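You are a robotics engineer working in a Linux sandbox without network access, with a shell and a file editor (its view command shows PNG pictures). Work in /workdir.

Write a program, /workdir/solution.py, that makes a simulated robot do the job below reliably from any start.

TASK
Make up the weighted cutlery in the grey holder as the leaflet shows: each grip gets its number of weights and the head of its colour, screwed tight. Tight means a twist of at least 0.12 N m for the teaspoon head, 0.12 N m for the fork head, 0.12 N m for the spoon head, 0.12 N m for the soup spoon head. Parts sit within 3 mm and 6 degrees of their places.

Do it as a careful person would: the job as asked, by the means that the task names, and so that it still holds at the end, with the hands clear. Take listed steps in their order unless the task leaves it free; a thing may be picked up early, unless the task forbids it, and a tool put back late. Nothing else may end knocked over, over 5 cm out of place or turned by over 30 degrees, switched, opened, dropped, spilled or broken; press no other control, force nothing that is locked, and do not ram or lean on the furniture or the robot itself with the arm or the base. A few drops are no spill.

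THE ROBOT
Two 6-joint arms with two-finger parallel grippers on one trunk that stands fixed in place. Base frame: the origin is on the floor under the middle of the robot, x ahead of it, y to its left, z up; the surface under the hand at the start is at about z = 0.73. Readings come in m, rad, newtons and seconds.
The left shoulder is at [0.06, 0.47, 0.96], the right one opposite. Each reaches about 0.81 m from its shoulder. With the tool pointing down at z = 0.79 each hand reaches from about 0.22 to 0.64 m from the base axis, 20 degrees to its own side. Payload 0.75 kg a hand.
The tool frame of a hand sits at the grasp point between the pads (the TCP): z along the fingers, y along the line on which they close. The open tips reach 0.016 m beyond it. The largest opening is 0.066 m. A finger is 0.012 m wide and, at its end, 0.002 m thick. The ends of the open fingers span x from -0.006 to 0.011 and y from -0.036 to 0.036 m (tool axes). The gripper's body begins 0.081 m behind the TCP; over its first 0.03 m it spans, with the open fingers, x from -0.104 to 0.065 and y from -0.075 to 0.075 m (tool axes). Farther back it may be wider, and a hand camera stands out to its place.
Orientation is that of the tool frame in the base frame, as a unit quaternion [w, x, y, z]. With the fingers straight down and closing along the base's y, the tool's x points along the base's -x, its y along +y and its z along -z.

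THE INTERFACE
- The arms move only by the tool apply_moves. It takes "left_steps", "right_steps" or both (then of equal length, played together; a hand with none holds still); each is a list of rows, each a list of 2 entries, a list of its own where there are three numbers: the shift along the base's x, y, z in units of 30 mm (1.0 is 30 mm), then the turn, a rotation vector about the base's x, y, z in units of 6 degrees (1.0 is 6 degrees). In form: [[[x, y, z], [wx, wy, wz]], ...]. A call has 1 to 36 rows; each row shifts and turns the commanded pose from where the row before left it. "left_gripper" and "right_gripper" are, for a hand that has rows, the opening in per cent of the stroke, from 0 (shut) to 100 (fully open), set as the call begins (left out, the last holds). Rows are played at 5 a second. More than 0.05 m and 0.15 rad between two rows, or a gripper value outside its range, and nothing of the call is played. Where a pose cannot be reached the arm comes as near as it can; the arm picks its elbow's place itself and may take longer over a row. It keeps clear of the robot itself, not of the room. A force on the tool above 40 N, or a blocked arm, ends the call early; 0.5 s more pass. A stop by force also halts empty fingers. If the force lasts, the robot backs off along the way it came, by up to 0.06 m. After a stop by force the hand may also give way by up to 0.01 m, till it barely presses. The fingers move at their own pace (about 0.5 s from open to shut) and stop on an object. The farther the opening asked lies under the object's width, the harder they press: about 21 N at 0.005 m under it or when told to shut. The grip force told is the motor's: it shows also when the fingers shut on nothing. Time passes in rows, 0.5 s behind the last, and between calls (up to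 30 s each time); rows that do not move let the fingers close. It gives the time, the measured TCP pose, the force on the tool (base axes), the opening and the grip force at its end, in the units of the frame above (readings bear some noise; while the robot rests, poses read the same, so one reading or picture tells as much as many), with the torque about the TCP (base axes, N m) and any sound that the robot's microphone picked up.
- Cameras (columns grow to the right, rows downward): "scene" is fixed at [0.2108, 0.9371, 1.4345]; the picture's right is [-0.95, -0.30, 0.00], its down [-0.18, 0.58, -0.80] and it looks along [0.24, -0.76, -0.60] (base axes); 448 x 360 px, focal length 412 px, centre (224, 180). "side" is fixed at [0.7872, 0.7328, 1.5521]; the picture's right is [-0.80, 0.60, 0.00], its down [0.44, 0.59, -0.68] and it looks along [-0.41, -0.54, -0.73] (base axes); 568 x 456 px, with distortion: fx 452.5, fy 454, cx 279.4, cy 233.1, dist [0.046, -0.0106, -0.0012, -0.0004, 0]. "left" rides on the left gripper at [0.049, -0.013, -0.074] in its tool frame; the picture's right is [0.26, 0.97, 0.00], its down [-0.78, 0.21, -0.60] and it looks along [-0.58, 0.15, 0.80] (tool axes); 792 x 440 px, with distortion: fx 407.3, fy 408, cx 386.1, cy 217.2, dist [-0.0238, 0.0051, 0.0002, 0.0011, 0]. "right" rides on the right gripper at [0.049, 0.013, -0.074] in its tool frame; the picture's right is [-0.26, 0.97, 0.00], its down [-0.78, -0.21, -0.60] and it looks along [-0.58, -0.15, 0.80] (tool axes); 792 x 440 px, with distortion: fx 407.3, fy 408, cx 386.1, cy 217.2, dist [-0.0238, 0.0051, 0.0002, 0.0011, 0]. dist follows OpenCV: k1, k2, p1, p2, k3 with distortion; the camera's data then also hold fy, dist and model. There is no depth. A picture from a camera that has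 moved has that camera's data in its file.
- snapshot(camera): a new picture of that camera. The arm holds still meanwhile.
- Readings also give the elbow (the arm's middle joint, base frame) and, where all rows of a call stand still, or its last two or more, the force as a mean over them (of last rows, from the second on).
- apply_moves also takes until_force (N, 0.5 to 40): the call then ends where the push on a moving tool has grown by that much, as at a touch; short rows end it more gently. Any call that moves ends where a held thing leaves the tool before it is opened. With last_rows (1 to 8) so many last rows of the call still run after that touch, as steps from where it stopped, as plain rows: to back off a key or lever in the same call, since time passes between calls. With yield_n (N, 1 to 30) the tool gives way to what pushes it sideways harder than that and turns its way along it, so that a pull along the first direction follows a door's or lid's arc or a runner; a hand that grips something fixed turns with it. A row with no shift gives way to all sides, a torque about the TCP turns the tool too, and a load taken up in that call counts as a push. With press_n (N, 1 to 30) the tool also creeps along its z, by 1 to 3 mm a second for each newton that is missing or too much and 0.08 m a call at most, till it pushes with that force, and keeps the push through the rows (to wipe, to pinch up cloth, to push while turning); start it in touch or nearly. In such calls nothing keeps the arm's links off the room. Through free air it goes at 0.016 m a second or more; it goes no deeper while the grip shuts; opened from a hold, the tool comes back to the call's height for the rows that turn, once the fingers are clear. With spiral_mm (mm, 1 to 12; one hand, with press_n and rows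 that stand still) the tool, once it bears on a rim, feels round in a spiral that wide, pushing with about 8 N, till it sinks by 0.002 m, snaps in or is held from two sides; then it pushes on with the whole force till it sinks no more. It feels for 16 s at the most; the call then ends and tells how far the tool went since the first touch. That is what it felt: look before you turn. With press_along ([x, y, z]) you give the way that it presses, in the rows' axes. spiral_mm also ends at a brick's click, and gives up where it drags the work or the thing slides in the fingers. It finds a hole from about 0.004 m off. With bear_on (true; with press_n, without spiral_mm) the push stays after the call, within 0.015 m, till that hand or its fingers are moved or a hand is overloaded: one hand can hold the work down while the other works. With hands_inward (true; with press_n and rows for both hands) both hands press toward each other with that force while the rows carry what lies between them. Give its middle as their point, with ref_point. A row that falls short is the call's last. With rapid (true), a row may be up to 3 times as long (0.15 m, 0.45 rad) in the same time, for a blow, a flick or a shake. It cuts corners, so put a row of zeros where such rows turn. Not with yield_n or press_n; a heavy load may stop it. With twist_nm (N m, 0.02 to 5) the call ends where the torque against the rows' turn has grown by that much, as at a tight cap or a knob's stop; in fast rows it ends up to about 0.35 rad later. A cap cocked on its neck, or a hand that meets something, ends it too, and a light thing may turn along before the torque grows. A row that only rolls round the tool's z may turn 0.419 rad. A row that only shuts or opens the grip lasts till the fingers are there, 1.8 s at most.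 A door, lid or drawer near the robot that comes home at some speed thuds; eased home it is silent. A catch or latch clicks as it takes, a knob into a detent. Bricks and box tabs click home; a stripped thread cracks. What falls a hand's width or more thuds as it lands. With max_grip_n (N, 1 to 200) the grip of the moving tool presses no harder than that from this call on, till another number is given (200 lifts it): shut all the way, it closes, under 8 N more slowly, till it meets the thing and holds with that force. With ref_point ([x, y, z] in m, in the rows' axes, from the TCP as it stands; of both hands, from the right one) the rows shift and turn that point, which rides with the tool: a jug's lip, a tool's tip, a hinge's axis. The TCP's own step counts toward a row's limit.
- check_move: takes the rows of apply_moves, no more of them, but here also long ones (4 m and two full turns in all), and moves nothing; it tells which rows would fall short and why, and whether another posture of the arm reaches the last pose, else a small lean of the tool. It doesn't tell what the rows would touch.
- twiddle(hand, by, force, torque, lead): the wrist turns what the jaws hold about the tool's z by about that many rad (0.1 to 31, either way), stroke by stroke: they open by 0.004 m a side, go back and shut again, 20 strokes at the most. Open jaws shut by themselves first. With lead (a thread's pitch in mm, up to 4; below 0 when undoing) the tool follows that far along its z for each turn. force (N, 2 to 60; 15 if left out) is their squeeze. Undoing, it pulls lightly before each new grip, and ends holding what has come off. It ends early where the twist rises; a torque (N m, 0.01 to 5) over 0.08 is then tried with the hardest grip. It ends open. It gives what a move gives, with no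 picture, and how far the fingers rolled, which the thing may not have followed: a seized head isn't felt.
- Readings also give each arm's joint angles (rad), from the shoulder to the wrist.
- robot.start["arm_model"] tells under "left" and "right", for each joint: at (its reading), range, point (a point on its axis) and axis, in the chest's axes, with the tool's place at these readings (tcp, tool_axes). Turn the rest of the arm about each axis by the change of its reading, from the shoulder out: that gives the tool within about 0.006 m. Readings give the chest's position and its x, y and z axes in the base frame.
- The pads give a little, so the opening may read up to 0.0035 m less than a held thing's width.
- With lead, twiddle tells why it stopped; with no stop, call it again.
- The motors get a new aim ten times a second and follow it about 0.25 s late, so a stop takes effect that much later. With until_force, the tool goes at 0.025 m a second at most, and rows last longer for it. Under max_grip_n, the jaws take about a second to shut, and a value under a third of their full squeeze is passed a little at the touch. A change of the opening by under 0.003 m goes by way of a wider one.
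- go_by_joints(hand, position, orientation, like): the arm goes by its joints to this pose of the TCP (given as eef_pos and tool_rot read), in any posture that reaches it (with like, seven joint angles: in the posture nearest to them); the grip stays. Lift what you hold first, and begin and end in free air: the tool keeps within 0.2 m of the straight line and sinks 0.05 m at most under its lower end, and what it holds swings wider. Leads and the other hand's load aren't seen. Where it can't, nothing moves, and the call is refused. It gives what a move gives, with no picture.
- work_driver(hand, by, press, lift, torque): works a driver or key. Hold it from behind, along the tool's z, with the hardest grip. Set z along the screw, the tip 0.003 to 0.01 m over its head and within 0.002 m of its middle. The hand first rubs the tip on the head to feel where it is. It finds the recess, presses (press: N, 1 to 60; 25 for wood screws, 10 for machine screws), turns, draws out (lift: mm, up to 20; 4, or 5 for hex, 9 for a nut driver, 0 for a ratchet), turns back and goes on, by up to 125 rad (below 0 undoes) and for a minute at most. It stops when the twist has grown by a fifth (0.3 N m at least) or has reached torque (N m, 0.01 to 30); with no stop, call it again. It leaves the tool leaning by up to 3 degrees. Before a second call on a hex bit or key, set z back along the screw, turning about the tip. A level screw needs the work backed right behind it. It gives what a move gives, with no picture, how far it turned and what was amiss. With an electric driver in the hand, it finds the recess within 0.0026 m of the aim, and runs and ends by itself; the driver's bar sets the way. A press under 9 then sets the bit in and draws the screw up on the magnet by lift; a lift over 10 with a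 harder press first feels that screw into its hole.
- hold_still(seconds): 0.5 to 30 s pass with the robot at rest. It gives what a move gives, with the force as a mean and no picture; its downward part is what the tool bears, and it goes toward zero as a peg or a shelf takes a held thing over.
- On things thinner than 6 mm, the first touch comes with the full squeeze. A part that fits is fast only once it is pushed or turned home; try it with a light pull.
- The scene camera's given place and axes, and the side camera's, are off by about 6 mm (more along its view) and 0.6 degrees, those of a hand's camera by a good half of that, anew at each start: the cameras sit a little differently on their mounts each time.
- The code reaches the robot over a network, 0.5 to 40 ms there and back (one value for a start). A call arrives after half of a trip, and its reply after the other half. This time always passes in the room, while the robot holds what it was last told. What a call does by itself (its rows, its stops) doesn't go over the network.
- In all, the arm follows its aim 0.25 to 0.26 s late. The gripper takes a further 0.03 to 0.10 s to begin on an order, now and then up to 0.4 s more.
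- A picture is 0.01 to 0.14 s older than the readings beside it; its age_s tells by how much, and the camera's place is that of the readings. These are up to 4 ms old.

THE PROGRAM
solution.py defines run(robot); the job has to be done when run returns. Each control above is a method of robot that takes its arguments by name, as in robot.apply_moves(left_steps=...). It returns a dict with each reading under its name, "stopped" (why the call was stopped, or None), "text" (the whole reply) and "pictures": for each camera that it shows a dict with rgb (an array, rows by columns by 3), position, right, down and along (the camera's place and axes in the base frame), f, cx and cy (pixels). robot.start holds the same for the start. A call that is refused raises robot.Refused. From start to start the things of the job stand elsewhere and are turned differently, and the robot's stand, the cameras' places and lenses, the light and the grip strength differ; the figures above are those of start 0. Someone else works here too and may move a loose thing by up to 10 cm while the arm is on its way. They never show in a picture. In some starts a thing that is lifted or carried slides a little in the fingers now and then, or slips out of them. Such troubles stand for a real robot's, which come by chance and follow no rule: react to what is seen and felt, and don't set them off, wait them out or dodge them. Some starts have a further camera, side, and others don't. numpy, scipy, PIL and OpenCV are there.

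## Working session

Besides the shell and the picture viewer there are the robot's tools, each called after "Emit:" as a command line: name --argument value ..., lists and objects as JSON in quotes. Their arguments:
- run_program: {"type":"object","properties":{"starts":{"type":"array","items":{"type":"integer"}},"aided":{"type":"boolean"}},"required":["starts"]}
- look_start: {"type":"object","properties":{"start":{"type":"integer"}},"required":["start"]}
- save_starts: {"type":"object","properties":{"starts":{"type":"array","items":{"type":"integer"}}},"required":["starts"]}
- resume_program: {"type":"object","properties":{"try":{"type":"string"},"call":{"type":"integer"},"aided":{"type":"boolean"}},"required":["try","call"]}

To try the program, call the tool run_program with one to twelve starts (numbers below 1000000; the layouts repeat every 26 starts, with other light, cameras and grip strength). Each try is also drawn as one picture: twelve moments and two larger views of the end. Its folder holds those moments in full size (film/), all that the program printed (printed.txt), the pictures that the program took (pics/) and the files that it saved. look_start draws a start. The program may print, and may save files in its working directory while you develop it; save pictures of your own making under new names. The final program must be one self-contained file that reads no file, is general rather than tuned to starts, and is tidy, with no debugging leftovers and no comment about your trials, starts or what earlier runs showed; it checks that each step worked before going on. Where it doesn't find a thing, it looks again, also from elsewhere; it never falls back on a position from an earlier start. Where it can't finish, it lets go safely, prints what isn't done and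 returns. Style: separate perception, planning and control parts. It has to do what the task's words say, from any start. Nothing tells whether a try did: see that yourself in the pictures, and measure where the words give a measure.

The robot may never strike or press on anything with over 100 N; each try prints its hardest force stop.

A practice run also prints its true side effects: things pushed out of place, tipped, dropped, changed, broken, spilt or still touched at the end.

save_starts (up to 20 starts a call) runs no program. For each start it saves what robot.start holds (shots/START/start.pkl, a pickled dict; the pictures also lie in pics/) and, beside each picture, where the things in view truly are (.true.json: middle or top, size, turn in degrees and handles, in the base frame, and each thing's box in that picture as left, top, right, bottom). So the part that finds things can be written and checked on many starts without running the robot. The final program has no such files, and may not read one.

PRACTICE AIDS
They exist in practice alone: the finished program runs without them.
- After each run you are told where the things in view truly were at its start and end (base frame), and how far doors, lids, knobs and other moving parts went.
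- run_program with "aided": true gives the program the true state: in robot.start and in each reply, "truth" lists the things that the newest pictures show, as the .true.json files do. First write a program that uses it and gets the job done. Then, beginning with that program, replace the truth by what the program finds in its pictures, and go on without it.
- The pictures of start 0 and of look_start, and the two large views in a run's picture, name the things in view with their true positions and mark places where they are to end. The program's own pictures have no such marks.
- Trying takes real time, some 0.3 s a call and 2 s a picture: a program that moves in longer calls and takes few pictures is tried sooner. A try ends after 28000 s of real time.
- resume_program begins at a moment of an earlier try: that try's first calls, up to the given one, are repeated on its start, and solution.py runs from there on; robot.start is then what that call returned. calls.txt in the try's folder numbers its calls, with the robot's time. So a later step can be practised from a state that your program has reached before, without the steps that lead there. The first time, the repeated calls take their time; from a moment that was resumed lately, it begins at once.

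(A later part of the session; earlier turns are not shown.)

```bash
cd /workdir && wc -l src/*.py tools/*.py && cat src/a_common.py
```

```text
  149 src/a_common.py
  144 src/b_kinematics.py
  307 src/c_vision.py
   98 tools/ba.py
   18 tools/col.py
   36 tools/exp_head.py
   38 tools/exp_kin.py
   25 tools/fing.py
   43 tools/fing2.py
   47 tools/fitkin.py
   31 tools/lib.py
   20 tools/m1.py
   12 tools/m2.py
  968 total
"""Makes up the weighted cutlery: grips into the holder, weights into the grips, heads screwed on.

Parts of this file: geometry, kinematics, perception, planning, control, and the job itself.
Lengths are in m, angles in rad, and a pose is a 4 x 4 matrix. A part's own frame has its origin
in the middle of its foot and z along its length.
"""
import itertools

import cv2
import numpy as np
import scipy.sparse as sparse
from scipy.sparse.linalg import spsolve
from scipy.spatial import ConvexHull
from scipy.spatial.transform import Rotation

MM = 0.001
DEG = np.pi / 180
HANDS = ("left", "right")
EX, EY, EZ = np.eye(3)
TABLE_Z = 0.73
TABLE_AREA = np.array([[0.20, -0.58], [0.86, 0.68]])

# What the leaflet asks for, in the order of its steps and of the holder's sockets.
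RECIPE = {"yellow": 1, "green": 2, "blue": 3, "red": 4}

# Sizes of the parts.
GRIP_SIDE, GRIP_LENGTH = 28 * MM, 108 * MM
WEIGHT_RADIUS, WEIGHT_LENGTH = 8 * MM, 20 * MM
STUB_RADIUS, STUB_LENGTH = 7.5 * MM, 13 * MM
COLLAR_RADIUS, COLLAR_TOP = 14 * MM, 35 * MM
HEAD_LENGTH = {"yellow": 103 * MM, "green": 123 * MM, "blue": 128 * MM, "red": 122 * MM}
BOWL_RADIUS = {"yellow": 13 * MM, "green": 13 * MM, "blue": 19 * MM, "red": 23 * MM}
SOCKET_PITCH, SOCKET_SIDE, SOCKET_RIM, PLATE_TOP = 66 * MM, 42 * MM, 38 * MM, 8 * MM
RACK_SIZE = np.array([44, 224, 22]) * MM


# ======================================================================================
# Geometry
# ======================================================================================

def rotation(vector):
    """Rotation matrices from rotation vectors of any leading shape."""
    vector = np.asarray(vector, float)
    return Rotation.from_rotvec(vector.reshape(-1, 3)).as_matrix().reshape(vector.shape + (3,))


def rotation_vector(matrix):
    return Rotation.from_matrix(matrix.reshape(-1, 3, 3)).as_rotvec().reshape(matrix.shape[:-1])


def about(axis, angle):
    return rotation(np.multiply.outer(angle, axis))


def transposed(matrix):
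    return np.swapaxes(matrix, -1, -2)


def times(matrix, vector):
    return np.einsum("...ij,...j->...i", matrix, vector)


def unit(vector):
    return vector / np.maximum(np.linalg.norm(vector, axis=-1, keepdims=True), 1e-12)


def wrapped(angle, period=2 * np.pi):
    return (angle + period / 2) % period - period / 2


def pose(turn=np.eye(3), place=(0.0, 0.0, 0.0)):
    place = np.asarray(place, float)
    out = np.zeros(np.broadcast_shapes(turn.shape[:-2], place.shape[:-1]) + (4, 4))
    out[..., :3, :3], out[..., :3, 3], out[..., 3, 3] = turn, place, 1.0
    return out


def inverse(frame):
    turn = transposed(frame[..., :3, :3])
    return pose(turn, -times(turn, frame[..., :3, 3]))


def carried(frame, points):
    """Points of a frame, expressed in the frame's parent."""
    return points @ transposed(frame[..., :3, :3]) + (
        frame[..., :3, 3] if np.ndim(points) == 1 else frame[..., None, :3, 3])


def shifted(frame, offset):
    return pose(frame[..., :3, :3], frame[..., :3, 3] + offset)


def nudged(frame, twist):
    """The frame turned about its own origin by twist[:3] and shifted by twist[3:]."""
    return pose(rotation(twist[..., :3]) @ frame[..., :3, :3], frame[..., :3, 3] + twist[..., 3:])


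def difference(frame, base):
    """The twist that nudges base onto frame."""
    turn = rotation_vector(frame[..., :3, :3] @ transposed(base[..., :3, :3]))
    return np.concatenate([turn, frame[..., :3, 3] - base[..., :3, 3]], -1)


def turned_about(frame, point, turn):
    return pose(turn @ frame[..., :3, :3], point + times(turn, frame[..., :3, 3] - point))


def aligning(source, target):
    """The smallest rotation that takes one unit vector onto another."""
    cross = np.cross(source, target)
    return rotation(unit(cross) * np.arctan2(np.linalg.norm(cross), source @ target))


def heading(vector):
    return np.arctan2(vector[..., 1], vector[..., 0])


def cross_matrix(vector):
    return np.cross(np.eye(3), vector[..., None, :])


def grid(*axes):
    return np.stack(np.meshgrid(*axes, indexing="ij"), -1).reshape(-1, len(axes))


def box(low, high):
    return grid(*zip(low, high)).astype(float)


def lathe(profile, sides=24):
    """Corners of a body of revolution about z with the given (radius, z) profile."""
    angles = np.arange(sides) * 2 * np.pi / sides
    return np.concatenate([np.c_[r * np.cos(angles), r * np.sin(angles), np.full(sides, z)]
                           for r, z in profile])


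def rounded_box(low, high, radius):
    ball = lathe([(np.cos(a), np.sin(a)) for a in np.linspace(-np.pi / 2, np.pi / 2, 7)], 12)
    corners = box(np.add(low, radius), np.subtract(high, radius))
    points = (corners[:, None] + radius * ball).reshape(-1, 3)
    return points[ConvexHull(points).vertices]


def faces(corners):
    """The planes (n, c) of a convex body, n . x + c <= 0 inside, padded to twelve."""
    planes = np.unique(np.round(ConvexHull(corners).equations, 6), axis=0)
    return np.resize(planes, (12, 4))
```

```bash
cd /workdir && cat src/b_kinematics.py
```

```text
# ======================================================================================
# Kinematics
# ======================================================================================

FINGER_END = 15.5 * MM
PAD_X = 4 * MM


def finger_bodies(width):
    """Corners of the convex pieces of both fingers in the tool frame, at an opening."""
    blade = np.array([[x, y, FINGER_END] for x in (-0.5 * MM, 9 * MM) for y in (0, 2 * MM)]
                     + [[x, y, -81 * MM] for x in (-35 * MM, 29 * MM) for y in (0, 43 * MM)])
    knuckle = box(np.array([10, 0, -81]) * MM, np.array([36, 45, -42]) * MM)
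    return [(piece + EY * width / 2) * [1, side, 1] for piece in (blade, knuckle) for side in (-1, 1)]


def tool_turn(azimuth, lean):
    """Fingers down, then leaned to point towards the azimuth; they close along a level line."""
    return about(EZ, azimuth) @ about(EY, np.pi - np.asarray(lean, float))


class Arm:
    """One arm: its nominal chain, and what the pictures have shown about how it departs from it.

    errors holds six joint offsets, the sag of the three pitch joints under their load, a shift of
    the shoulder, and the turn and shift of the camera on its mount.
    """

    SPREAD = np.r_[np.array([1.5, 0.8, 1.0, 4.0, 1.0, 4.0, 0.05, 0.3, 0.6]) * DEG,
                   np.array([6, 6, 6]) * MM, np.full(3, 0.3 * DEG), np.full(3, 3.5 * MM)]
    MOUNT = slice(12, 18)

    def __init__(self, hand, start):
        model = start["arm_model"][hand]
        points, limits = np.array(model["point"]), np.delete(model["range"], 2, 0)
        self.hand = hand
        self.sign = np.sign(model["axis"][0][2])
        self.shoulder = points[1] + start["chest position"]
        self.low, self.high = limits.T
        upper = about(EY, -model["at"][1]) @ about(EZ, -self.sign * model["at"][0]) @ (points[3] - points[1])
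        self.upper = upper * [1, 0, 1]
        self.forearm = np.linalg.norm(points[5] - points[3])
        self.wrist = np.linalg.norm(model["tcp"] - points[5])
        picture = start["pictures"][hand]
        tool = pose(np.transpose(model["tool_axes"]), start[hand + "_eef_pos"])
        self.mount = inverse(tool) @ pose(camera_axes(picture), picture["position"])
        self.errors = np.zeros(18)
        self.prior = np.zeros(18)
        self.information = np.diag(self.SPREAD ** -2.0)

    def chain(self, joints):
        """A point on each joint's axis, the axes, and the tool's pose."""
        q, s = np.moveaxis(joints, -1, 0), self.sign
        waist = about(EZ, s * q[0])
        upper = waist @ about(EY, q[1])
        fore = upper @ about(EY, q[2])
        rolled = fore @ about(EZ, s * q[3])
        tool = rolled @ about(EY, q[4]) @ about(EZ, s * q[5])
        elbow = self.shoulder + upper @ self.upper
        wrist = elbow + fore[..., 2] * self.forearm
        shoulder = np.broadcast_to(self.shoulder, elbow.shape)
        points = np.stack([shoulder, shoulder, elbow, wrist, wrist, wrist], -2)
        axes = np.stack([s * waist[..., 2], waist[..., 1], waist[..., 1], s * fore[..., 2],
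                         rolled[..., 1], s * tool[..., 2]], -2)
        return points, axes, pose(tool, wrist + tool[..., 2] * self.wrist)

    def forward(self, joints):
        return self.chain(joints)[2]

    def loads(self, joints):
        """Rough gravity torque on the shoulder, elbow and wrist pitch."""
        points, axes, tool = self.chain(joints)
        shoulder, elbow, wrist = points[..., 1, :], points[..., 2, :], points[..., 3, :]
        centres = [(shoulder + elbow) / 2, (elbow + wrist) / 2, (wrist + tool[..., :3, 3]) / 2]
        return np.stack([sum(np.sum(axes[..., j, :] * np.cross(c - points[..., j, :], -7.5 * EZ), -1)
                             for c in centres[k:]) for k, j in enumerate((1, 2, 4))], -1)

    def joint_errors(self, joints):
        out = np.zeros_like(joints) + self.errors[:6]
        out[..., [1, 2, 4]] += self.errors[6:9] * self.loads(joints)
        return out

    def true_pose(self, joints, read=None):
        """Where the tool truly is at these joint readings; read is the finer reading of its pose."""
        bent = shifted(self.forward(joints + self.joint_errors(joints)), self.errors[9:12])
        return bent if read is None else nudged(bent, difference(read, self.forward(joints)))

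    def camera_mount(self):
        return nudged(self.mount, self.errors[self.MOUNT])

    def camera(self, joints, read):
        """The camera's true poses, and how their twists change with the errors."""
        tool = self.true_pose(joints, read)
        camera = tool @ self.camera_mount()
        points, axes, _ = self.chain(joints + self.joint_errors(joints))
        slope = np.zeros((len(joints), 6, 18))
        slope[:, :3, :6] = transposed(axes)
        slope[:, 3:, :6] = transposed(np.cross(axes, camera[:, None, :3, 3] - points))
        slope[:, :, 6:9] = slope[:, :, [1, 2, 4]] * self.loads(joints)[:, None]
        slope[:, 3:, 9:12] = np.eye(3)
        slope[:, :3, 12:15] = slope[:, 3:, 15:18] = tool[:, :3, :3]
        return camera, slope

    def backward(self, tool):
        """Nominal joint angles for tool poses, elbow up and wrist bent down; NaN out of reach."""
        wrist = tool[..., :3, 3] - tool[..., :3, 2] * self.wrist - self.shoulder
        upper, crank = np.linalg.norm(self.upper), np.arctan2(self.upper[0], self.upper[2])
        cosine = (np.sum(wrist ** 2, -1) - upper ** 2 - self.forearm ** 2) / (2 * upper * self.forearm)
        bend = np.arccos(np.clip(cosine, -1, 1))
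        waist = heading(wrist)
        pitch = (np.arctan2(np.hypot(wrist[..., 0], wrist[..., 1]), wrist[..., 2]) - crank
                 - np.arctan2(self.forearm * np.sin(bend), upper + self.forearm * np.cos(bend)))
        rest = transposed(about(EZ, waist) @ about(EY, pitch + bend + crank)) @ tool[..., :3, :3]
        joints = np.stack([self.sign * waist, pitch, bend + crank, self.sign * heading(rest[..., 2]),
                           np.arccos(np.clip(rest[..., 2, 2], -1, 1)),
                           self.sign * np.arctan2(rest[..., 2, 1], -rest[..., 2, 0])], -1)
        return np.where(np.abs(cosine)[..., None] <= 1, joints, np.nan)

    def joints_for(self, tool):
        """Joint readings at which the tool truly has these poses; NaN out of reach."""
        joints = self.backward(shifted(tool, -self.errors[9:12]))
        return joints - self.joint_errors(np.nan_to_num(joints))

    def slack(self, joints):
        """How far postures keep from the joints' ends, a stretched arm and a straight wrist."""
        ends = np.minimum(joints - self.low, self.high - joints).min(-1)
        least = np.minimum(ends, np.minimum(joints[..., 2] - 0.35, joints[..., 4] - 0.15))
        return np.nan_to_num(np.minimum(least, 1.9 - np.abs(joints[..., 3])), nan=-1.0)


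def camera_axes(picture):
    axes = np.transpose([picture["right"], picture["down"], picture["along"]])
    return Rotation.from_matrix(axes).as_matrix()


def joints_read(reading, hand):
    return np.delete(reading[hand + "_joint angles"], 2)


def pose_read(reading, hand):
    turn = Rotation.from_quat(np.roll(reading[hand + "_tool_rot"], -1)).as_matrix()
    return pose(turn, reading[hand + "_eef_pos"])
```

```bash
cd /workdir && cat src/c_vision.py
```

```text
# ======================================================================================
# Perception: pictures, outlines and their fit
# ======================================================================================

LIGHT, DARK, RED, GOLD, GREEN, BLUE, WOOD = range(7)
TINT = {"yellow": GOLD, "green": GREEN, "blue": BLUE, "red": RED, "brass": GOLD, "wood": WOOD}
LABEL_X, LABEL_HALF = -31 * MM, np.array([8, 29, 0]) * MM


def socket_place(colour):
    """The middle of a socket's floor in the holder's frame."""
    return np.array([0.0, (1.5 - list(RECIPE).index(colour)) * SOCKET_PITCH, PLATE_TOP])


def label_place(colour):
    return socket_place(colour) + EX * LABEL_X


class Shape:
    """A thing's look: convex pieces, each with a tint, and coarse solids that hide what is behind."""

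    def __init__(self, pieces):
        self.pieces = pieces
        slabs = np.array([EX, EY, EZ, unit(EX + EY), unit(EX - EY), EZ])
        normals = np.r_[slabs, -slabs]
        self.solids = np.array([np.c_[normals, -(corners @ normals.T).max(0)] for corners, _ in pieces])
        self.tints = np.array([tint for _, tint in pieces])
        corners = np.concatenate([corners for corners, _ in pieces])
        self.middle = (corners.min(0) + corners.max(0)) / 2
        self.radius = np.linalg.norm(corners - self.middle, axis=1).max()


def make_shape(kind, colour):
    if kind == "grip":
        half = GRIP_SIDE / 2
        return Shape([(rounded_box([-half, -half, 0], [half, half, GRIP_LENGTH], 3 * MM), TINT[colour])])
    if kind == "weight":
        r, h, c = WEIGHT_RADIUS, WEIGHT_LENGTH, 1 * MM
        return Shape([(lathe([(r - c, 0), (r, c), (r, h - c), (r - c, h)]), GOLD)])
    if kind == "head":
        r, c = COLLAR_RADIUS, 4 * MM
        collar = lathe([(r, STUB_LENGTH), (r, COLLAR_TOP - c), (r - c, COLLAR_TOP)])
        stub = lathe([(STUB_RADIUS - MM, 0), (STUB_RADIUS, MM), (STUB_RADIUS, STUB_LENGTH)])
        return Shape([(collar, TINT[colour]), (stub, TINT[colour])])
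    if kind == "rack":
        return Shape([(box(RACK_SIZE * [-0.5, -0.5, 0], RACK_SIZE * [0.5, 0.5, 1]), WOOD)])
    pieces = [(box([-12 * MM, side * 132 * MM, 0], [12 * MM, side * 154 * MM, 3 * MM]), DARK)
              for side in (-1, 1)]
    for name in RECIPE:
        place, half = socket_place(name), SOCKET_SIDE / 2
        pieces += [(place + box([-44 * MM, -SOCKET_PITCH / 2, -PLATE_TOP], [26 * MM, SOCKET_PITCH / 2, 0]), DARK),
                   (place + box([-half, -half, 0], [half, half, SOCKET_RIM - PLATE_TOP]), DARK),
                   (label_place(name) + box(-LABEL_HALF, LABEL_HALF), TINT[name])]
    return Shape(pieces)


def planes_in(frame, solids):
    """Solids given in a frame, expressed in the frame's parent."""
    normals = solids[..., :3] @ frame[:3, :3].T
    return np.concatenate([normals, solids[..., 3:] - normals @ frame[:3, 3:]], -1)


def ray_depths(rays, solids):
    """For rays (x, y, 1) from the camera: the depth at which each enters each solid, or infinity."""
    slope = np.einsum("nk,spk->nsp", rays, solids[..., :3])
    depth = -solids[..., 3] / np.where(np.abs(slope) < 1e-12, 1e-12, slope)
    enter, leave = np.where(slope < 0, depth, 0.0).max(2), np.where(slope >= 0, depth, np.inf).min(2)
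    return np.where(enter <= leave, enter, np.inf)


class View:
    """One picture of a hand camera, split into tints, with the arm's readings at that moment."""

    def __init__(self, arm, reading, picture):
        self.arm = arm
        self.joints = joints_read(reading, arm.hand)
        self.read = pose(camera_axes(picture) @ arm.mount[:3, :3].T, reading[arm.hand + "_eef_pos"])
        self.width = reading[arm.hand + "_grip_width"]
        self.focal = np.array([picture["f"], picture.get("fy", picture["f"])])
        self.centre = np.array([picture["cx"], picture["cy"]])
        self.distortion = np.array(picture.get("dist", np.zeros(5)), float)
        self.rgb = np.ascontiguousarray(picture["rgb"])
        self.size = np.array(self.rgb.shape[1::-1])
        self.white, self.tints, self.hue = self.split(self.rgb)
        self.fingers = np.array([faces(corners) for corners in finger_bodies(self.width)])
        self.jitter = np.zeros(6)
        self.camera = arm.true_pose(self.joints, self.read) @ arm.camera_mount()

    @staticmethod
    def split(rgb):
        """The colour of the table, and each pixel's tint and hue after balancing by it."""
        image = cv2.GaussianBlur(rgb, (0, 0), 0.6).astype(np.float32)
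        sample = image[::4, ::4].reshape(-1, 3)
        plain = sample[sample.min(1) >= 0.7 * sample.max(1)]
        white = np.median(plain[plain.max(1) >= 0.6 * np.percentile(plain.max(1), 95)], 0) + 1
        hue, saturation, value = cv2.split(cv2.cvtColor(image / white, cv2.COLOR_RGB2HSV))
        tints = np.where(value < 0.47, DARK, LIGHT).astype(np.uint8)
        lit = saturation * value > 0.05
        for tint, low, high, least in ((RED, 0, 16, 0.42), (RED, 340, 360, 0.42), (WOOD, 22, 39, 0.25),
                                       (GOLD, 36, 62, 0.54), (GREEN, 100, 165, 0.34), (BLUE, 200, 245, 0.42)):
            tints[lit & (hue >= low) & (hue <= high) & (saturation > least)] = tint
        return white, tints, np.minimum(hue, 255).astype(np.uint8)

    def project(self, points):
        """Pixels of points given in the camera's frame."""
        flat = np.clip(points[..., :2] / np.maximum(points[..., 2:], 1e-3), -2, 2)
        k1, k2, p1, p2, _ = self.distortion
        square = np.sum(flat ** 2, -1, keepdims=True)
        skew = 2 * flat * (flat @ [p2, p1])[..., None] + square * [p2, p1]
        return (flat * (1 + k1 * square + k2 * square ** 2) + skew) * self.focal + self.centre

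    def rays(self, pixels):
        rays = np.concatenate([(pixels - self.centre) / self.focal, np.ones_like(pixels[..., :1])], -1)
        for _ in range(3):
            rays[..., :2] += (pixels - self.project(rays)) / self.focal
        return rays

    def on_level(self, pixels, z):
        """Where the rays through these pixels meet a level plane."""
        rays, eye = self.rays(np.asarray(pixels, float)) @ self.camera[:3, :3].T, self.camera[:3, 3]
        return eye + rays * (z - eye[2]) / np.minimum(rays[..., 2:], -0.02)

    def contains(self, pixels, border=3):
        return np.all((pixels >= border) & (pixels <= self.size - 1 - border), -1)

    def sample(self, image, pixels, how=cv2.INTER_LINEAR):
        return cv2.remap(image, pixels.astype(np.float32), None, how, borderMode=cv2.BORDER_REPLICATE)

    def finger_solids(self):
        return planes_in(inverse(self.arm.camera_mount()), self.fingers)

    def sharpened(self, pixels, normals, offsets):
        """Edge offsets along the normals, refined to the middle of the step in colour."""
        steps = np.arange(-2.5, 2.6, 0.5)
        for _ in range(2):
            line = pixels[:, None] + (offsets[:, None] + steps)[..., None] * normals[:, None]
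            profile = self.sample(self.rgb, line).astype(float)
            rise = np.einsum("nsc,nc->ns", np.diff(profile, axis=1), profile[:, -1] - profile[:, 0])
            rise = np.maximum(rise, 0) ** 1.5 + 1e-9
            offsets = offsets + rise @ (steps[1:] - 0.25) / rise.sum(1)
        return offsets

    def edges(self, pixels, normals, tints, reach):
        """Along each normal, the nearest place where the tint ends, and whether there is one."""
        steps = np.arange(-reach - 2, reach + 3)
        line = pixels[:, None] + steps[:, None] * normals[:, None]
        seen = self.sample(self.tints, line, cv2.INTER_NEAREST)
        inside = seen == tints[:, None]
        outside = ~inside & self.contains(line, 0)
        ends = inside[:, :-3] & inside[:, 1:-2] & outside[:, 2:-1] & outside[:, 3:]
        places = steps[1:-2] + 0.5
        nearest = np.where(ends, np.abs(places), np.inf).argmin(1)
        return self.sharpened(pixels, normals, places[nearest]), ends.any(1)


def outline(view, shape, placed):
    """Points on the outlines of a shape placed in the camera's frame: place, pixel, normal, piece."""
    found = []
    for index, (corners, _) in enumerate(shape.pieces):
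        points = carried(placed, corners)
        if points[:, 2].min() < 0.01:
            continue
        flat = points[:, :2] / points[:, 2:] * view.focal
        order = cv2.convexHull(flat.astype(np.float32), returnPoints=False).ravel()
        run = np.r_[0, np.cumsum(np.linalg.norm(np.roll(flat[order], -1, 0) - flat[order], axis=1))]
        if run[-1] < 12:
            continue
        at = np.arange(1.0, run[-1], np.clip(run[-1] / 70, 3.0, 9.0))
        side = np.searchsorted(run, at, "right") - 1
        start, end = points[order[side]], points[np.roll(order, -1)[side]]
        share = ((at - run[side]) / (run[side + 1] - run[side]))[:, None]
        share = share * start[:, 2:] / (share * start[:, 2:] + (1 - share) * end[:, 2:])
        places = start + share * (end - start)
        pixels = view.project(places)
        along = unit(view.project(places + 1e-4 * unit(end - start)) - pixels)
        found.append(np.c_[places, pixels, along[:, 1], -along[:, 0], np.full(len(at), index)])
    found = np.concatenate(found) if found else np.zeros((0, 8))
    found = found[view.contains(found[:, 3:5])]
    return found[:, :3], found[:, 3:5], found[:, 5:7], found[:, 7].astype(int)


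def pixel_slopes(view, places, normals, origin):
    """How pixels move along their normals when the points are nudged about an origin."""
    pull = np.c_[normals * view.focal, -np.sum(normals * view.focal * places[:, :2], 1) / places[:, 2]]
    pull /= places[:, 2:]
    return np.c_[np.cross(places - origin, pull), pull]


def edge_rows(view, shape, placed, others, reach):
    """Slopes and offsets of the outline's edges that were found, and how many were to be seen.

    others holds the solids of all else in the camera's frame, and their tints.
    """
    places, pixels, normals, piece = outline(view, shape, placed)
    if len(places) == 0:
        return np.zeros((0, 6)), np.zeros(0), 0
    solids = np.concatenate([planes_in(placed, shape.solids), others[0]])
    tints, own = np.r_[shape.tints, others[1]], shape.tints[piece]
    foreign = np.arange(len(solids)) != piece[:, None]
    beyond = ray_depths(view.rays(pixels + 3 * normals), solids)
    within = ray_depths(view.rays(pixels - 2 * normals), solids)
    hidden = np.minimum(beyond, within) < places[:, 2:] * 0.975
    merged = np.isfinite(beyond) & ((tints == own[:, None]) | (own[:, None] == DARK))
    clear = ~np.any((hidden | merged) & foreign, 1)
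    if not clear.any():
        return np.zeros((0, 6)), np.zeros(0), 0
    places, pixels, normals = places[clear], pixels[clear], normals[clear]
    offsets, found = view.edges(pixels, normals, own[clear], reach)
    return pixel_slopes(view, places, normals, placed[:3, 3])[found], offsets[found], len(places)


class Fit:
    """A shape's pose fitted to its outline in one or more views.

    sights is a list of (view, camera pose, others). spread tells how far each part of the twist may
    go from the guess, and search how far off the outline is looked for at first.
    """

    EDGE_NOISE, SWELL = 0.5, 0.3

    def __init__(self, shape, guess, spread, sights, search):
        self.pose = guess
        for share in (1.0, 1.0, 0.5, 0.2, 0.0):
            rows = []
            for view, camera, others in sights:
                placed = inverse(camera) @ self.pose
                depth = max(carried(placed, shape.middle)[2], 0.05)
                reach = int(np.clip(share * search * view.focal[0] / depth, 3, 45))
                slopes, offsets, count = edge_rows(view, shape, placed, others, reach)
                rows.append((slopes @ np.kron(np.eye(2), camera[:3, :3].T), offsets, count, reach))
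            step = self.step(rows, difference(self.pose, guess), spread)
            self.pose = nudged(self.pose, step)
        self.rows = [(slopes, offsets - slopes @ step) for slopes, offsets, _, _ in rows]
        self.expected = np.array([row[2] for row in rows])
        self.matched = np.array([np.sum(np.abs(offsets) < 1.3) for _, offsets in self.rows])

    @property
    def quality(self):
        return self.matched.sum() / max(self.expected.sum(), 1)

    def step(self, rows, drift, spread):
        slopes, offsets = (np.concatenate([row[k] for row in rows]) for k in (0, 1))
        scale = np.concatenate([np.full(len(row[1]), row[3] / 3.0) for row in rows])
        step = np.zeros(6)
        for narrowing in (1.5, 1.0, 0.7):
            noise = self.EDGE_NOISE * scale
            weights = 1 / (1 + ((offsets - slopes @ step) / (narrowing * scale)) ** 2) ** 2 / noise ** 2
            normal = slopes.T @ (slopes * weights[:, None]) + np.diag(spread ** -2.0)
            step = np.linalg.solve(normal, slopes.T @ (weights * offsets) - drift / spread ** 2)
        return step

    def evidence(self, index):
        """One view's edges boiled down to (A, b): a twist x from the pose costs |A x - b|^2."""
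        slopes, offsets = self.rows[index]
        weights = 1 / (1 + (offsets / 0.8) ** 2) / self.EDGE_NOISE
        table = np.c_[np.ones(len(offsets)), slopes, offsets] * weights[:, None]
        upper = np.linalg.qr(np.r_[table, np.diag([1 / self.SWELL] + [1e-6] * 7)], "r")
        return upper[1:7, 1:7], upper[1:7, 7]


def finger_edges(width):
    """Points on the fingers' straight outline edges, and the edges' directions, in the tool frame."""
    lines = [([-0.3, -0.1, 16.0], [-20.35, 5.4, -40.0], np.linspace(0.06, 0.9, 16)),
             ([6.5, 0.05, 15.1], [-0.3, -0.1, 14.7], np.linspace(0.25, 0.8, 6)),
             ([16.2, 16.9, -20.0], [8.8, 1.74, 16.0], np.linspace(0.2, 0.94, 12))]
    points = np.concatenate([a + np.outer(t, np.subtract(b, a)) for a, b, t in lines]) * MM + EY * 0.495 * width
    along = np.concatenate([np.tile(np.subtract(b, a), (len(t), 1)) for a, b, t in lines])
    return np.r_[points, points * [1, -1, 1]], unit(np.r_[along, along * [-1, 1, -1]])


def fit_mount(arm, views):
    """Finds the camera's place on the hand from the outline of the open fingers."""
    points, along = finger_edges(views[0].width)
    view = views[0]
    bright = np.mean([v.rgb.max(2) / v.white.max() for v in views], 0).astype(np.float32)
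    dark = np.log(cv2.GaussianBlur(bright, (0, 0), 0.6) + 0.12)

    def seen_from(mount):
        places = carried(inverse(mount), points)
        pixels = view.project(places)
        ahead = unit(view.project(places + 1e-4 * along @ mount[:3, :3]) - pixels)
        return places, pixels, np.c_[-ahead[:, 1], ahead[:, 0]]

    places, _, normals = seen_from(arm.mount)
    shifts = grid(*[np.arange(-11, 11.1, 1.0) * MM] * 3)
    pixels = view.project(places - (shifts @ arm.mount[:3, :3])[:, None])
    contrast = view.sample(dark, pixels + 4 * normals) - view.sample(dark, pixels - 4 * normals)
    twist = np.r_[np.zeros(3), shifts[np.clip(contrast, -0.3, 0.6).mean(1).argmax()]]
    prior = np.diag(arm.SPREAD[arm.MOUNT] ** -2.0)
    for reach in (8, 6, 4, 3, 3):
        mount = nudged(arm.mount, twist)
        places, pixels, normals = seen_from(mount)
        steps = np.arange(-reach - 2, reach + 2.1, 0.5)
        rise = np.diff(view.sample(bright, pixels[:, None] + steps[:, None] * normals[:, None]), axis=1)
        peak = steps[cv2.blur(rise, (3, 1)).argmax(1)]
        near = np.maximum(rise, 0) * (np.abs(steps[1:] - 0.5 - peak[:, None]) < 1.6) + 1e-9
        offsets = near @ (steps[1:] - 0.25) / near.sum(1)
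        slopes = -pixel_slopes(view, places, normals, 0.0) @ np.kron(np.eye(2), mount[:3, :3].T)
        weights = view.contains(pixels, 6) * (near.sum(1) > 0.1) / (1 + (offsets / (reach / 4)) ** 2)
        information = slopes.T @ (slopes * weights[:, None]) + prior
        twist = twist + np.linalg.solve(information, slopes.T @ (weights * offsets) - prior @ twist)
    arm.errors[arm.MOUNT] = arm.prior[arm.MOUNT] = twist
    floor = np.diag(np.r_[np.full(3, 0.1 * DEG), np.full(3, 0.2 * MM)] ** 2)
    arm.information[arm.MOUNT, arm.MOUNT] = np.linalg.inv(np.linalg.inv(information) + floor)
    return weights.mean() > 0.5
```

```bash
cd /workdir && cat tools/lib.py tools/exp_head.py tools/exp_kin.py; ls runs; ls start0/pics
```

```text
import pickle, json, glob, os, numpy as np, cv2
from PIL import Image
def load(s): return pickle.load(open(f'/workdir/shots/{s}/start.pkl','rb'))
def truth(s):
    out=[]
    for f in glob.glob(f'/workdir/shots/{s}/pics/*.true.json'):
        for t in json.load(open(f))['things']:
            if not any(o['name']==t['name'] and np.allclose(o.get('centre',o.get('top')),t.get('centre',t.get('top')),atol=1e-3) for o in out): out.append(t)
    return out
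def sheet(ims,cols,path,scale=1,labels=None):
    h=max(i.shape[0] for i in ims); w=max(i.shape[1] for i in ims)
    rows=(len(ims)+cols-1)//cols
    S=np.zeros((rows*h,cols*w,3),np.uint8)
    for k,i in enumerate(ims):
        i=np.ascontiguousarray(i)
        if labels: 
            i=i.copy(); cv2.putText(i,str(labels[k]),(4,16),0,0.55,(255,0,255),2)
        S[k//cols*h:k//cols*h+i.shape[0],k%cols*w:k%cols*w+i.shape[1]]=i
    if scale!=1: S=cv2.resize(S,None,fx=scale,fy=scale,interpolation=cv2.INTER_CUBIC if scale>1 else cv2.INTER_AREA)
    Image.fromarray(S).save(path)
def proj(p,X):
    X=np.asarray(X,float); R=np.array([p['right'],p['down'],p['along']]); c=(X-p['position'])@R.T
    x=c[...,0]/c[...,2]; y=c[...,1]/c[...,2]; k=p.get('dist',np.zeros(5)); r2=x*x+y*y
    rad=1+k[0]*r2+k[1]*r2*r2
    xd=x*rad+2*k[2]*x*y+k[3]*(r2+2*x*x); yd=y*rad+k[2]*(r2+2*y*y)+2*k[3]*x*y
    return np.stack([p['f']*xd+p['cx'],p.get('fy',p['f'])*yd+p['cy']],-1)
def top(p,z=0.73,xr=(0.15,0.9),yr=(-0.6,0.7),res=0.002):
    xs=np.arange(xr[1],xr[0],-res); ys=np.arange(yr[1],yr[0],-res)
    G=np.stack([*np.meshgrid(xs,ys,indexing='ij'),np.full((len(xs),len(ys)),z)],-1)
    uv=proj(p,G).astype(np.float32)
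    return cv2.remap(p['rgb'],uv[...,0]-.5,uv[...,1]-.5,cv2.INTER_CUBIC)
import numpy as np, pickle, time
from scipy.spatial.transform import Rotation as Ro
LOG=[]
def quatR(q): return Ro.from_quat([q[1],q[2],q[3],q[0]]).as_matrix()
DOWN=np.diag([-1.,1,-1])
def Rz(a): return Ro.from_rotvec([0,0,a]).as_matrix()
def Ry(a): return Ro.from_rotvec([0,a,0]).as_matrix()
def Rx(a): return Ro.from_rotvec([a,0,0]).as_matrix()
D=np.pi/180
class X:
    def __init__(s,robot):
        s.r=robot; s.last=robot.start
        s.cmd={h:(np.array(s.last[h+'_eef_pos']),quatR(s.last[h+'_tool_rot'])) for h in('left','right')}
        s.rec('start',robot.start)
    def rec(s,tag,r):
        s.last={**s.last,**r}
        d={k:v for k,v in s.last.items() if k not in('pictures','truth')}
        d['truth']=r.get('truth'); d['pictures']={c:{k:v for k,v in p.items()} for c,p in r.get('pictures',{}).items()}
        d['tag']=tag; d['cmd']={h:(p.copy(),R.copy()) for h,(p,R) in s.cmd.items()}
        LOG.append(d); return r
    def pose(s,h): return np.array(s.last[h+'_eef_pos']),quatR(s.last[h+'_tool_rot'])
    def show(s,h,tag=''):
        p,R=s.pose(h); cp,cR=s.cmd[h]
        print(tag,h,'t',s.last['time'],'p',p,'err',np.round((p-cp)*1000,1),'rot',np.round(Ro.from_matrix(R@cR.T).as_rotvec()/D,2),'F',s.last[h+'_force'],'T',s.last[h+'_torque'],'w',s.last[h+'_grip_width'],s.last[h+'_grip_force'],s.last['stopped'])
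    def go(s,h,p=None,R=None,step=0.03,rstep=0.12,tail=0,tag='',**kw):
        p0,R0=s.cmd[h]; p=p0 if p is None else np.array(p,float); R=R0 if R is None else R
        w=Ro.from_matrix(R@R0.T).as_rotvec()
        n=max(1,int(np.ceil(np.linalg.norm(p-p0)/step)),int(np.ceil(np.linalg.norm(w)/rstep)))
        rows=[[list((p-p0)/n/0.03),list(w/n/(6*D))]]*n+[[[0,0,0],[0,0,0]]]*tail
        if 'grip' in kw: kw[h+'_gripper']=kw.pop('grip')
        s.cmd[h]=(p,R)
        for i in range(0,len(rows),36):
            r=s.rec(tag,s.r.apply_moves(**{h+'_steps':rows[i:i+36]},**kw))
        s.show(h,tag); return r
    def snap(s,c,tag='snap'): return s.rec(tag,s.r.snapshot(camera=c))
    def save(s): pickle.dump(LOG,open('log.pkl','wb'))
SIGN={'left':-1,'right':1}
SH={'left':np.array([0.06,0.47,0.96]),'right':np.array([0.06,-0.47,0.96])}
LO=np.array([-3.054,-1.815,0.035,-3.054,-1.83,-3.054]); HI=np.array([3.054,1.2217,3.106,3.054,2.199,3.054])
def fk(h,q):
    s=SIGN[h]; R0=Rz(s*q[0]); R1=R0@Ry(q[1]); R2=R1@Ry(q[2]); R=R2@Rz(s*q[3])@Ry(q[4])@Rz(s*q[5])
    return SH[h]+R1@[0.0595,0,0.3]+R2@[0,0,0.3]+R[:,2]*0.1997,R
def ik(h,p,R):
    s=SIGN[h]; w=np.array(p)-0.1997*R[:,2]-SH[h]; a=np.arctan2(w[1],w[0]); r=np.hypot(w[0],w[1]); d=np.linalg.norm(w)
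    l1=np.hypot(.0595,.3); o=np.arctan2(.0595,.3); l2=.3
    c=(d*d-l1*l1-l2*l2)/(2*l1*l2)
    if c>0.96: return None
    e=np.arccos(c); q1=np.arctan2(r,w[2])-np.arctan2(l2*np.sin(e),l1+l2*c)-o; q2=e+o
    M=(Rz(a)@Ry(q1+q2)).T@R
    q4=np.arccos(np.clip(M[2,2],-1,1)); q3=np.arctan2(M[1,2],M[0,2]); q5=np.arctan2(M[2,1],-M[2,0])
    q=np.array([s*a,q1,q2,s*q3,q4,s*q5])
    return q if np.all(q>LO+.08) and np.all(q<HI-.08) else None
def toolR(az,tilt,roll=0): return Rz(az)@Ry(-tilt)@DOWN@Rz(roll)
def joints(x,h): return np.delete(np.array(x.last[h+'_joint angles']),2)
def goj(x,h,q,tag='goj',tail=1,**kw):
    q0=ik(h,*x.cmd[h]); q0=joints(x,h) if q0 is None else q0
    n=2
    while True:
        P=[x.cmd[h]]+[fk(h,q0+(q-q0)*k/n) for k in range(1,n+1)]
        rows=[[(b[0]-a[0])/0.03,Ro.from_matrix(b[1]@a[1].T).as_rotvec()/(6*D)] for a,b in zip(P,P[1:])]
        if max(np.linalg.norm(r[0]) for r in rows)<1.5 and max(np.linalg.norm(r[1]) for r in rows)<1.35: break
        n+=1
    rows=[[list(a),list(b)] for a,b in rows]+[[[0,0,0],[0,0,0]]]*tail
    x.cmd[h]=P[-1]
    if 'grip' in kw: kw[h+'_gripper']=kw.pop('grip')
    for i in range(0,len(rows),36):
        r=x.rec(tag,x.r.apply_moves(**{h+'_steps':rows[i:i+36]},**kw))
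        if r['stopped'] or 'out of reach' in r['text']:
            print('STOP',r['stopped'],r['text'][:200]); x.cmd[h]=x.pose(h); break
    return r
def lookq(h,target,dist,az,tilt,up=0.0):
    s=-SIGN[h]; R=toolR(az,tilt); al=np.array([-.58+up,s*.15,.8]); al/=np.linalg.norm(al)
    p=np.array(target)-R@(al*dist+[.049,-s*.013,-.074]); return p,R
def radial(h,p): return np.arctan2(p[1]-SH[h][1],p[0]-SH[h][0])
003_start0
004_start12
004_start22
005_start22
000_left.json
000_left.png
000_right.json
000_right.png
000_scene.json
000_scene.png
000_side.json
000_side.png
```

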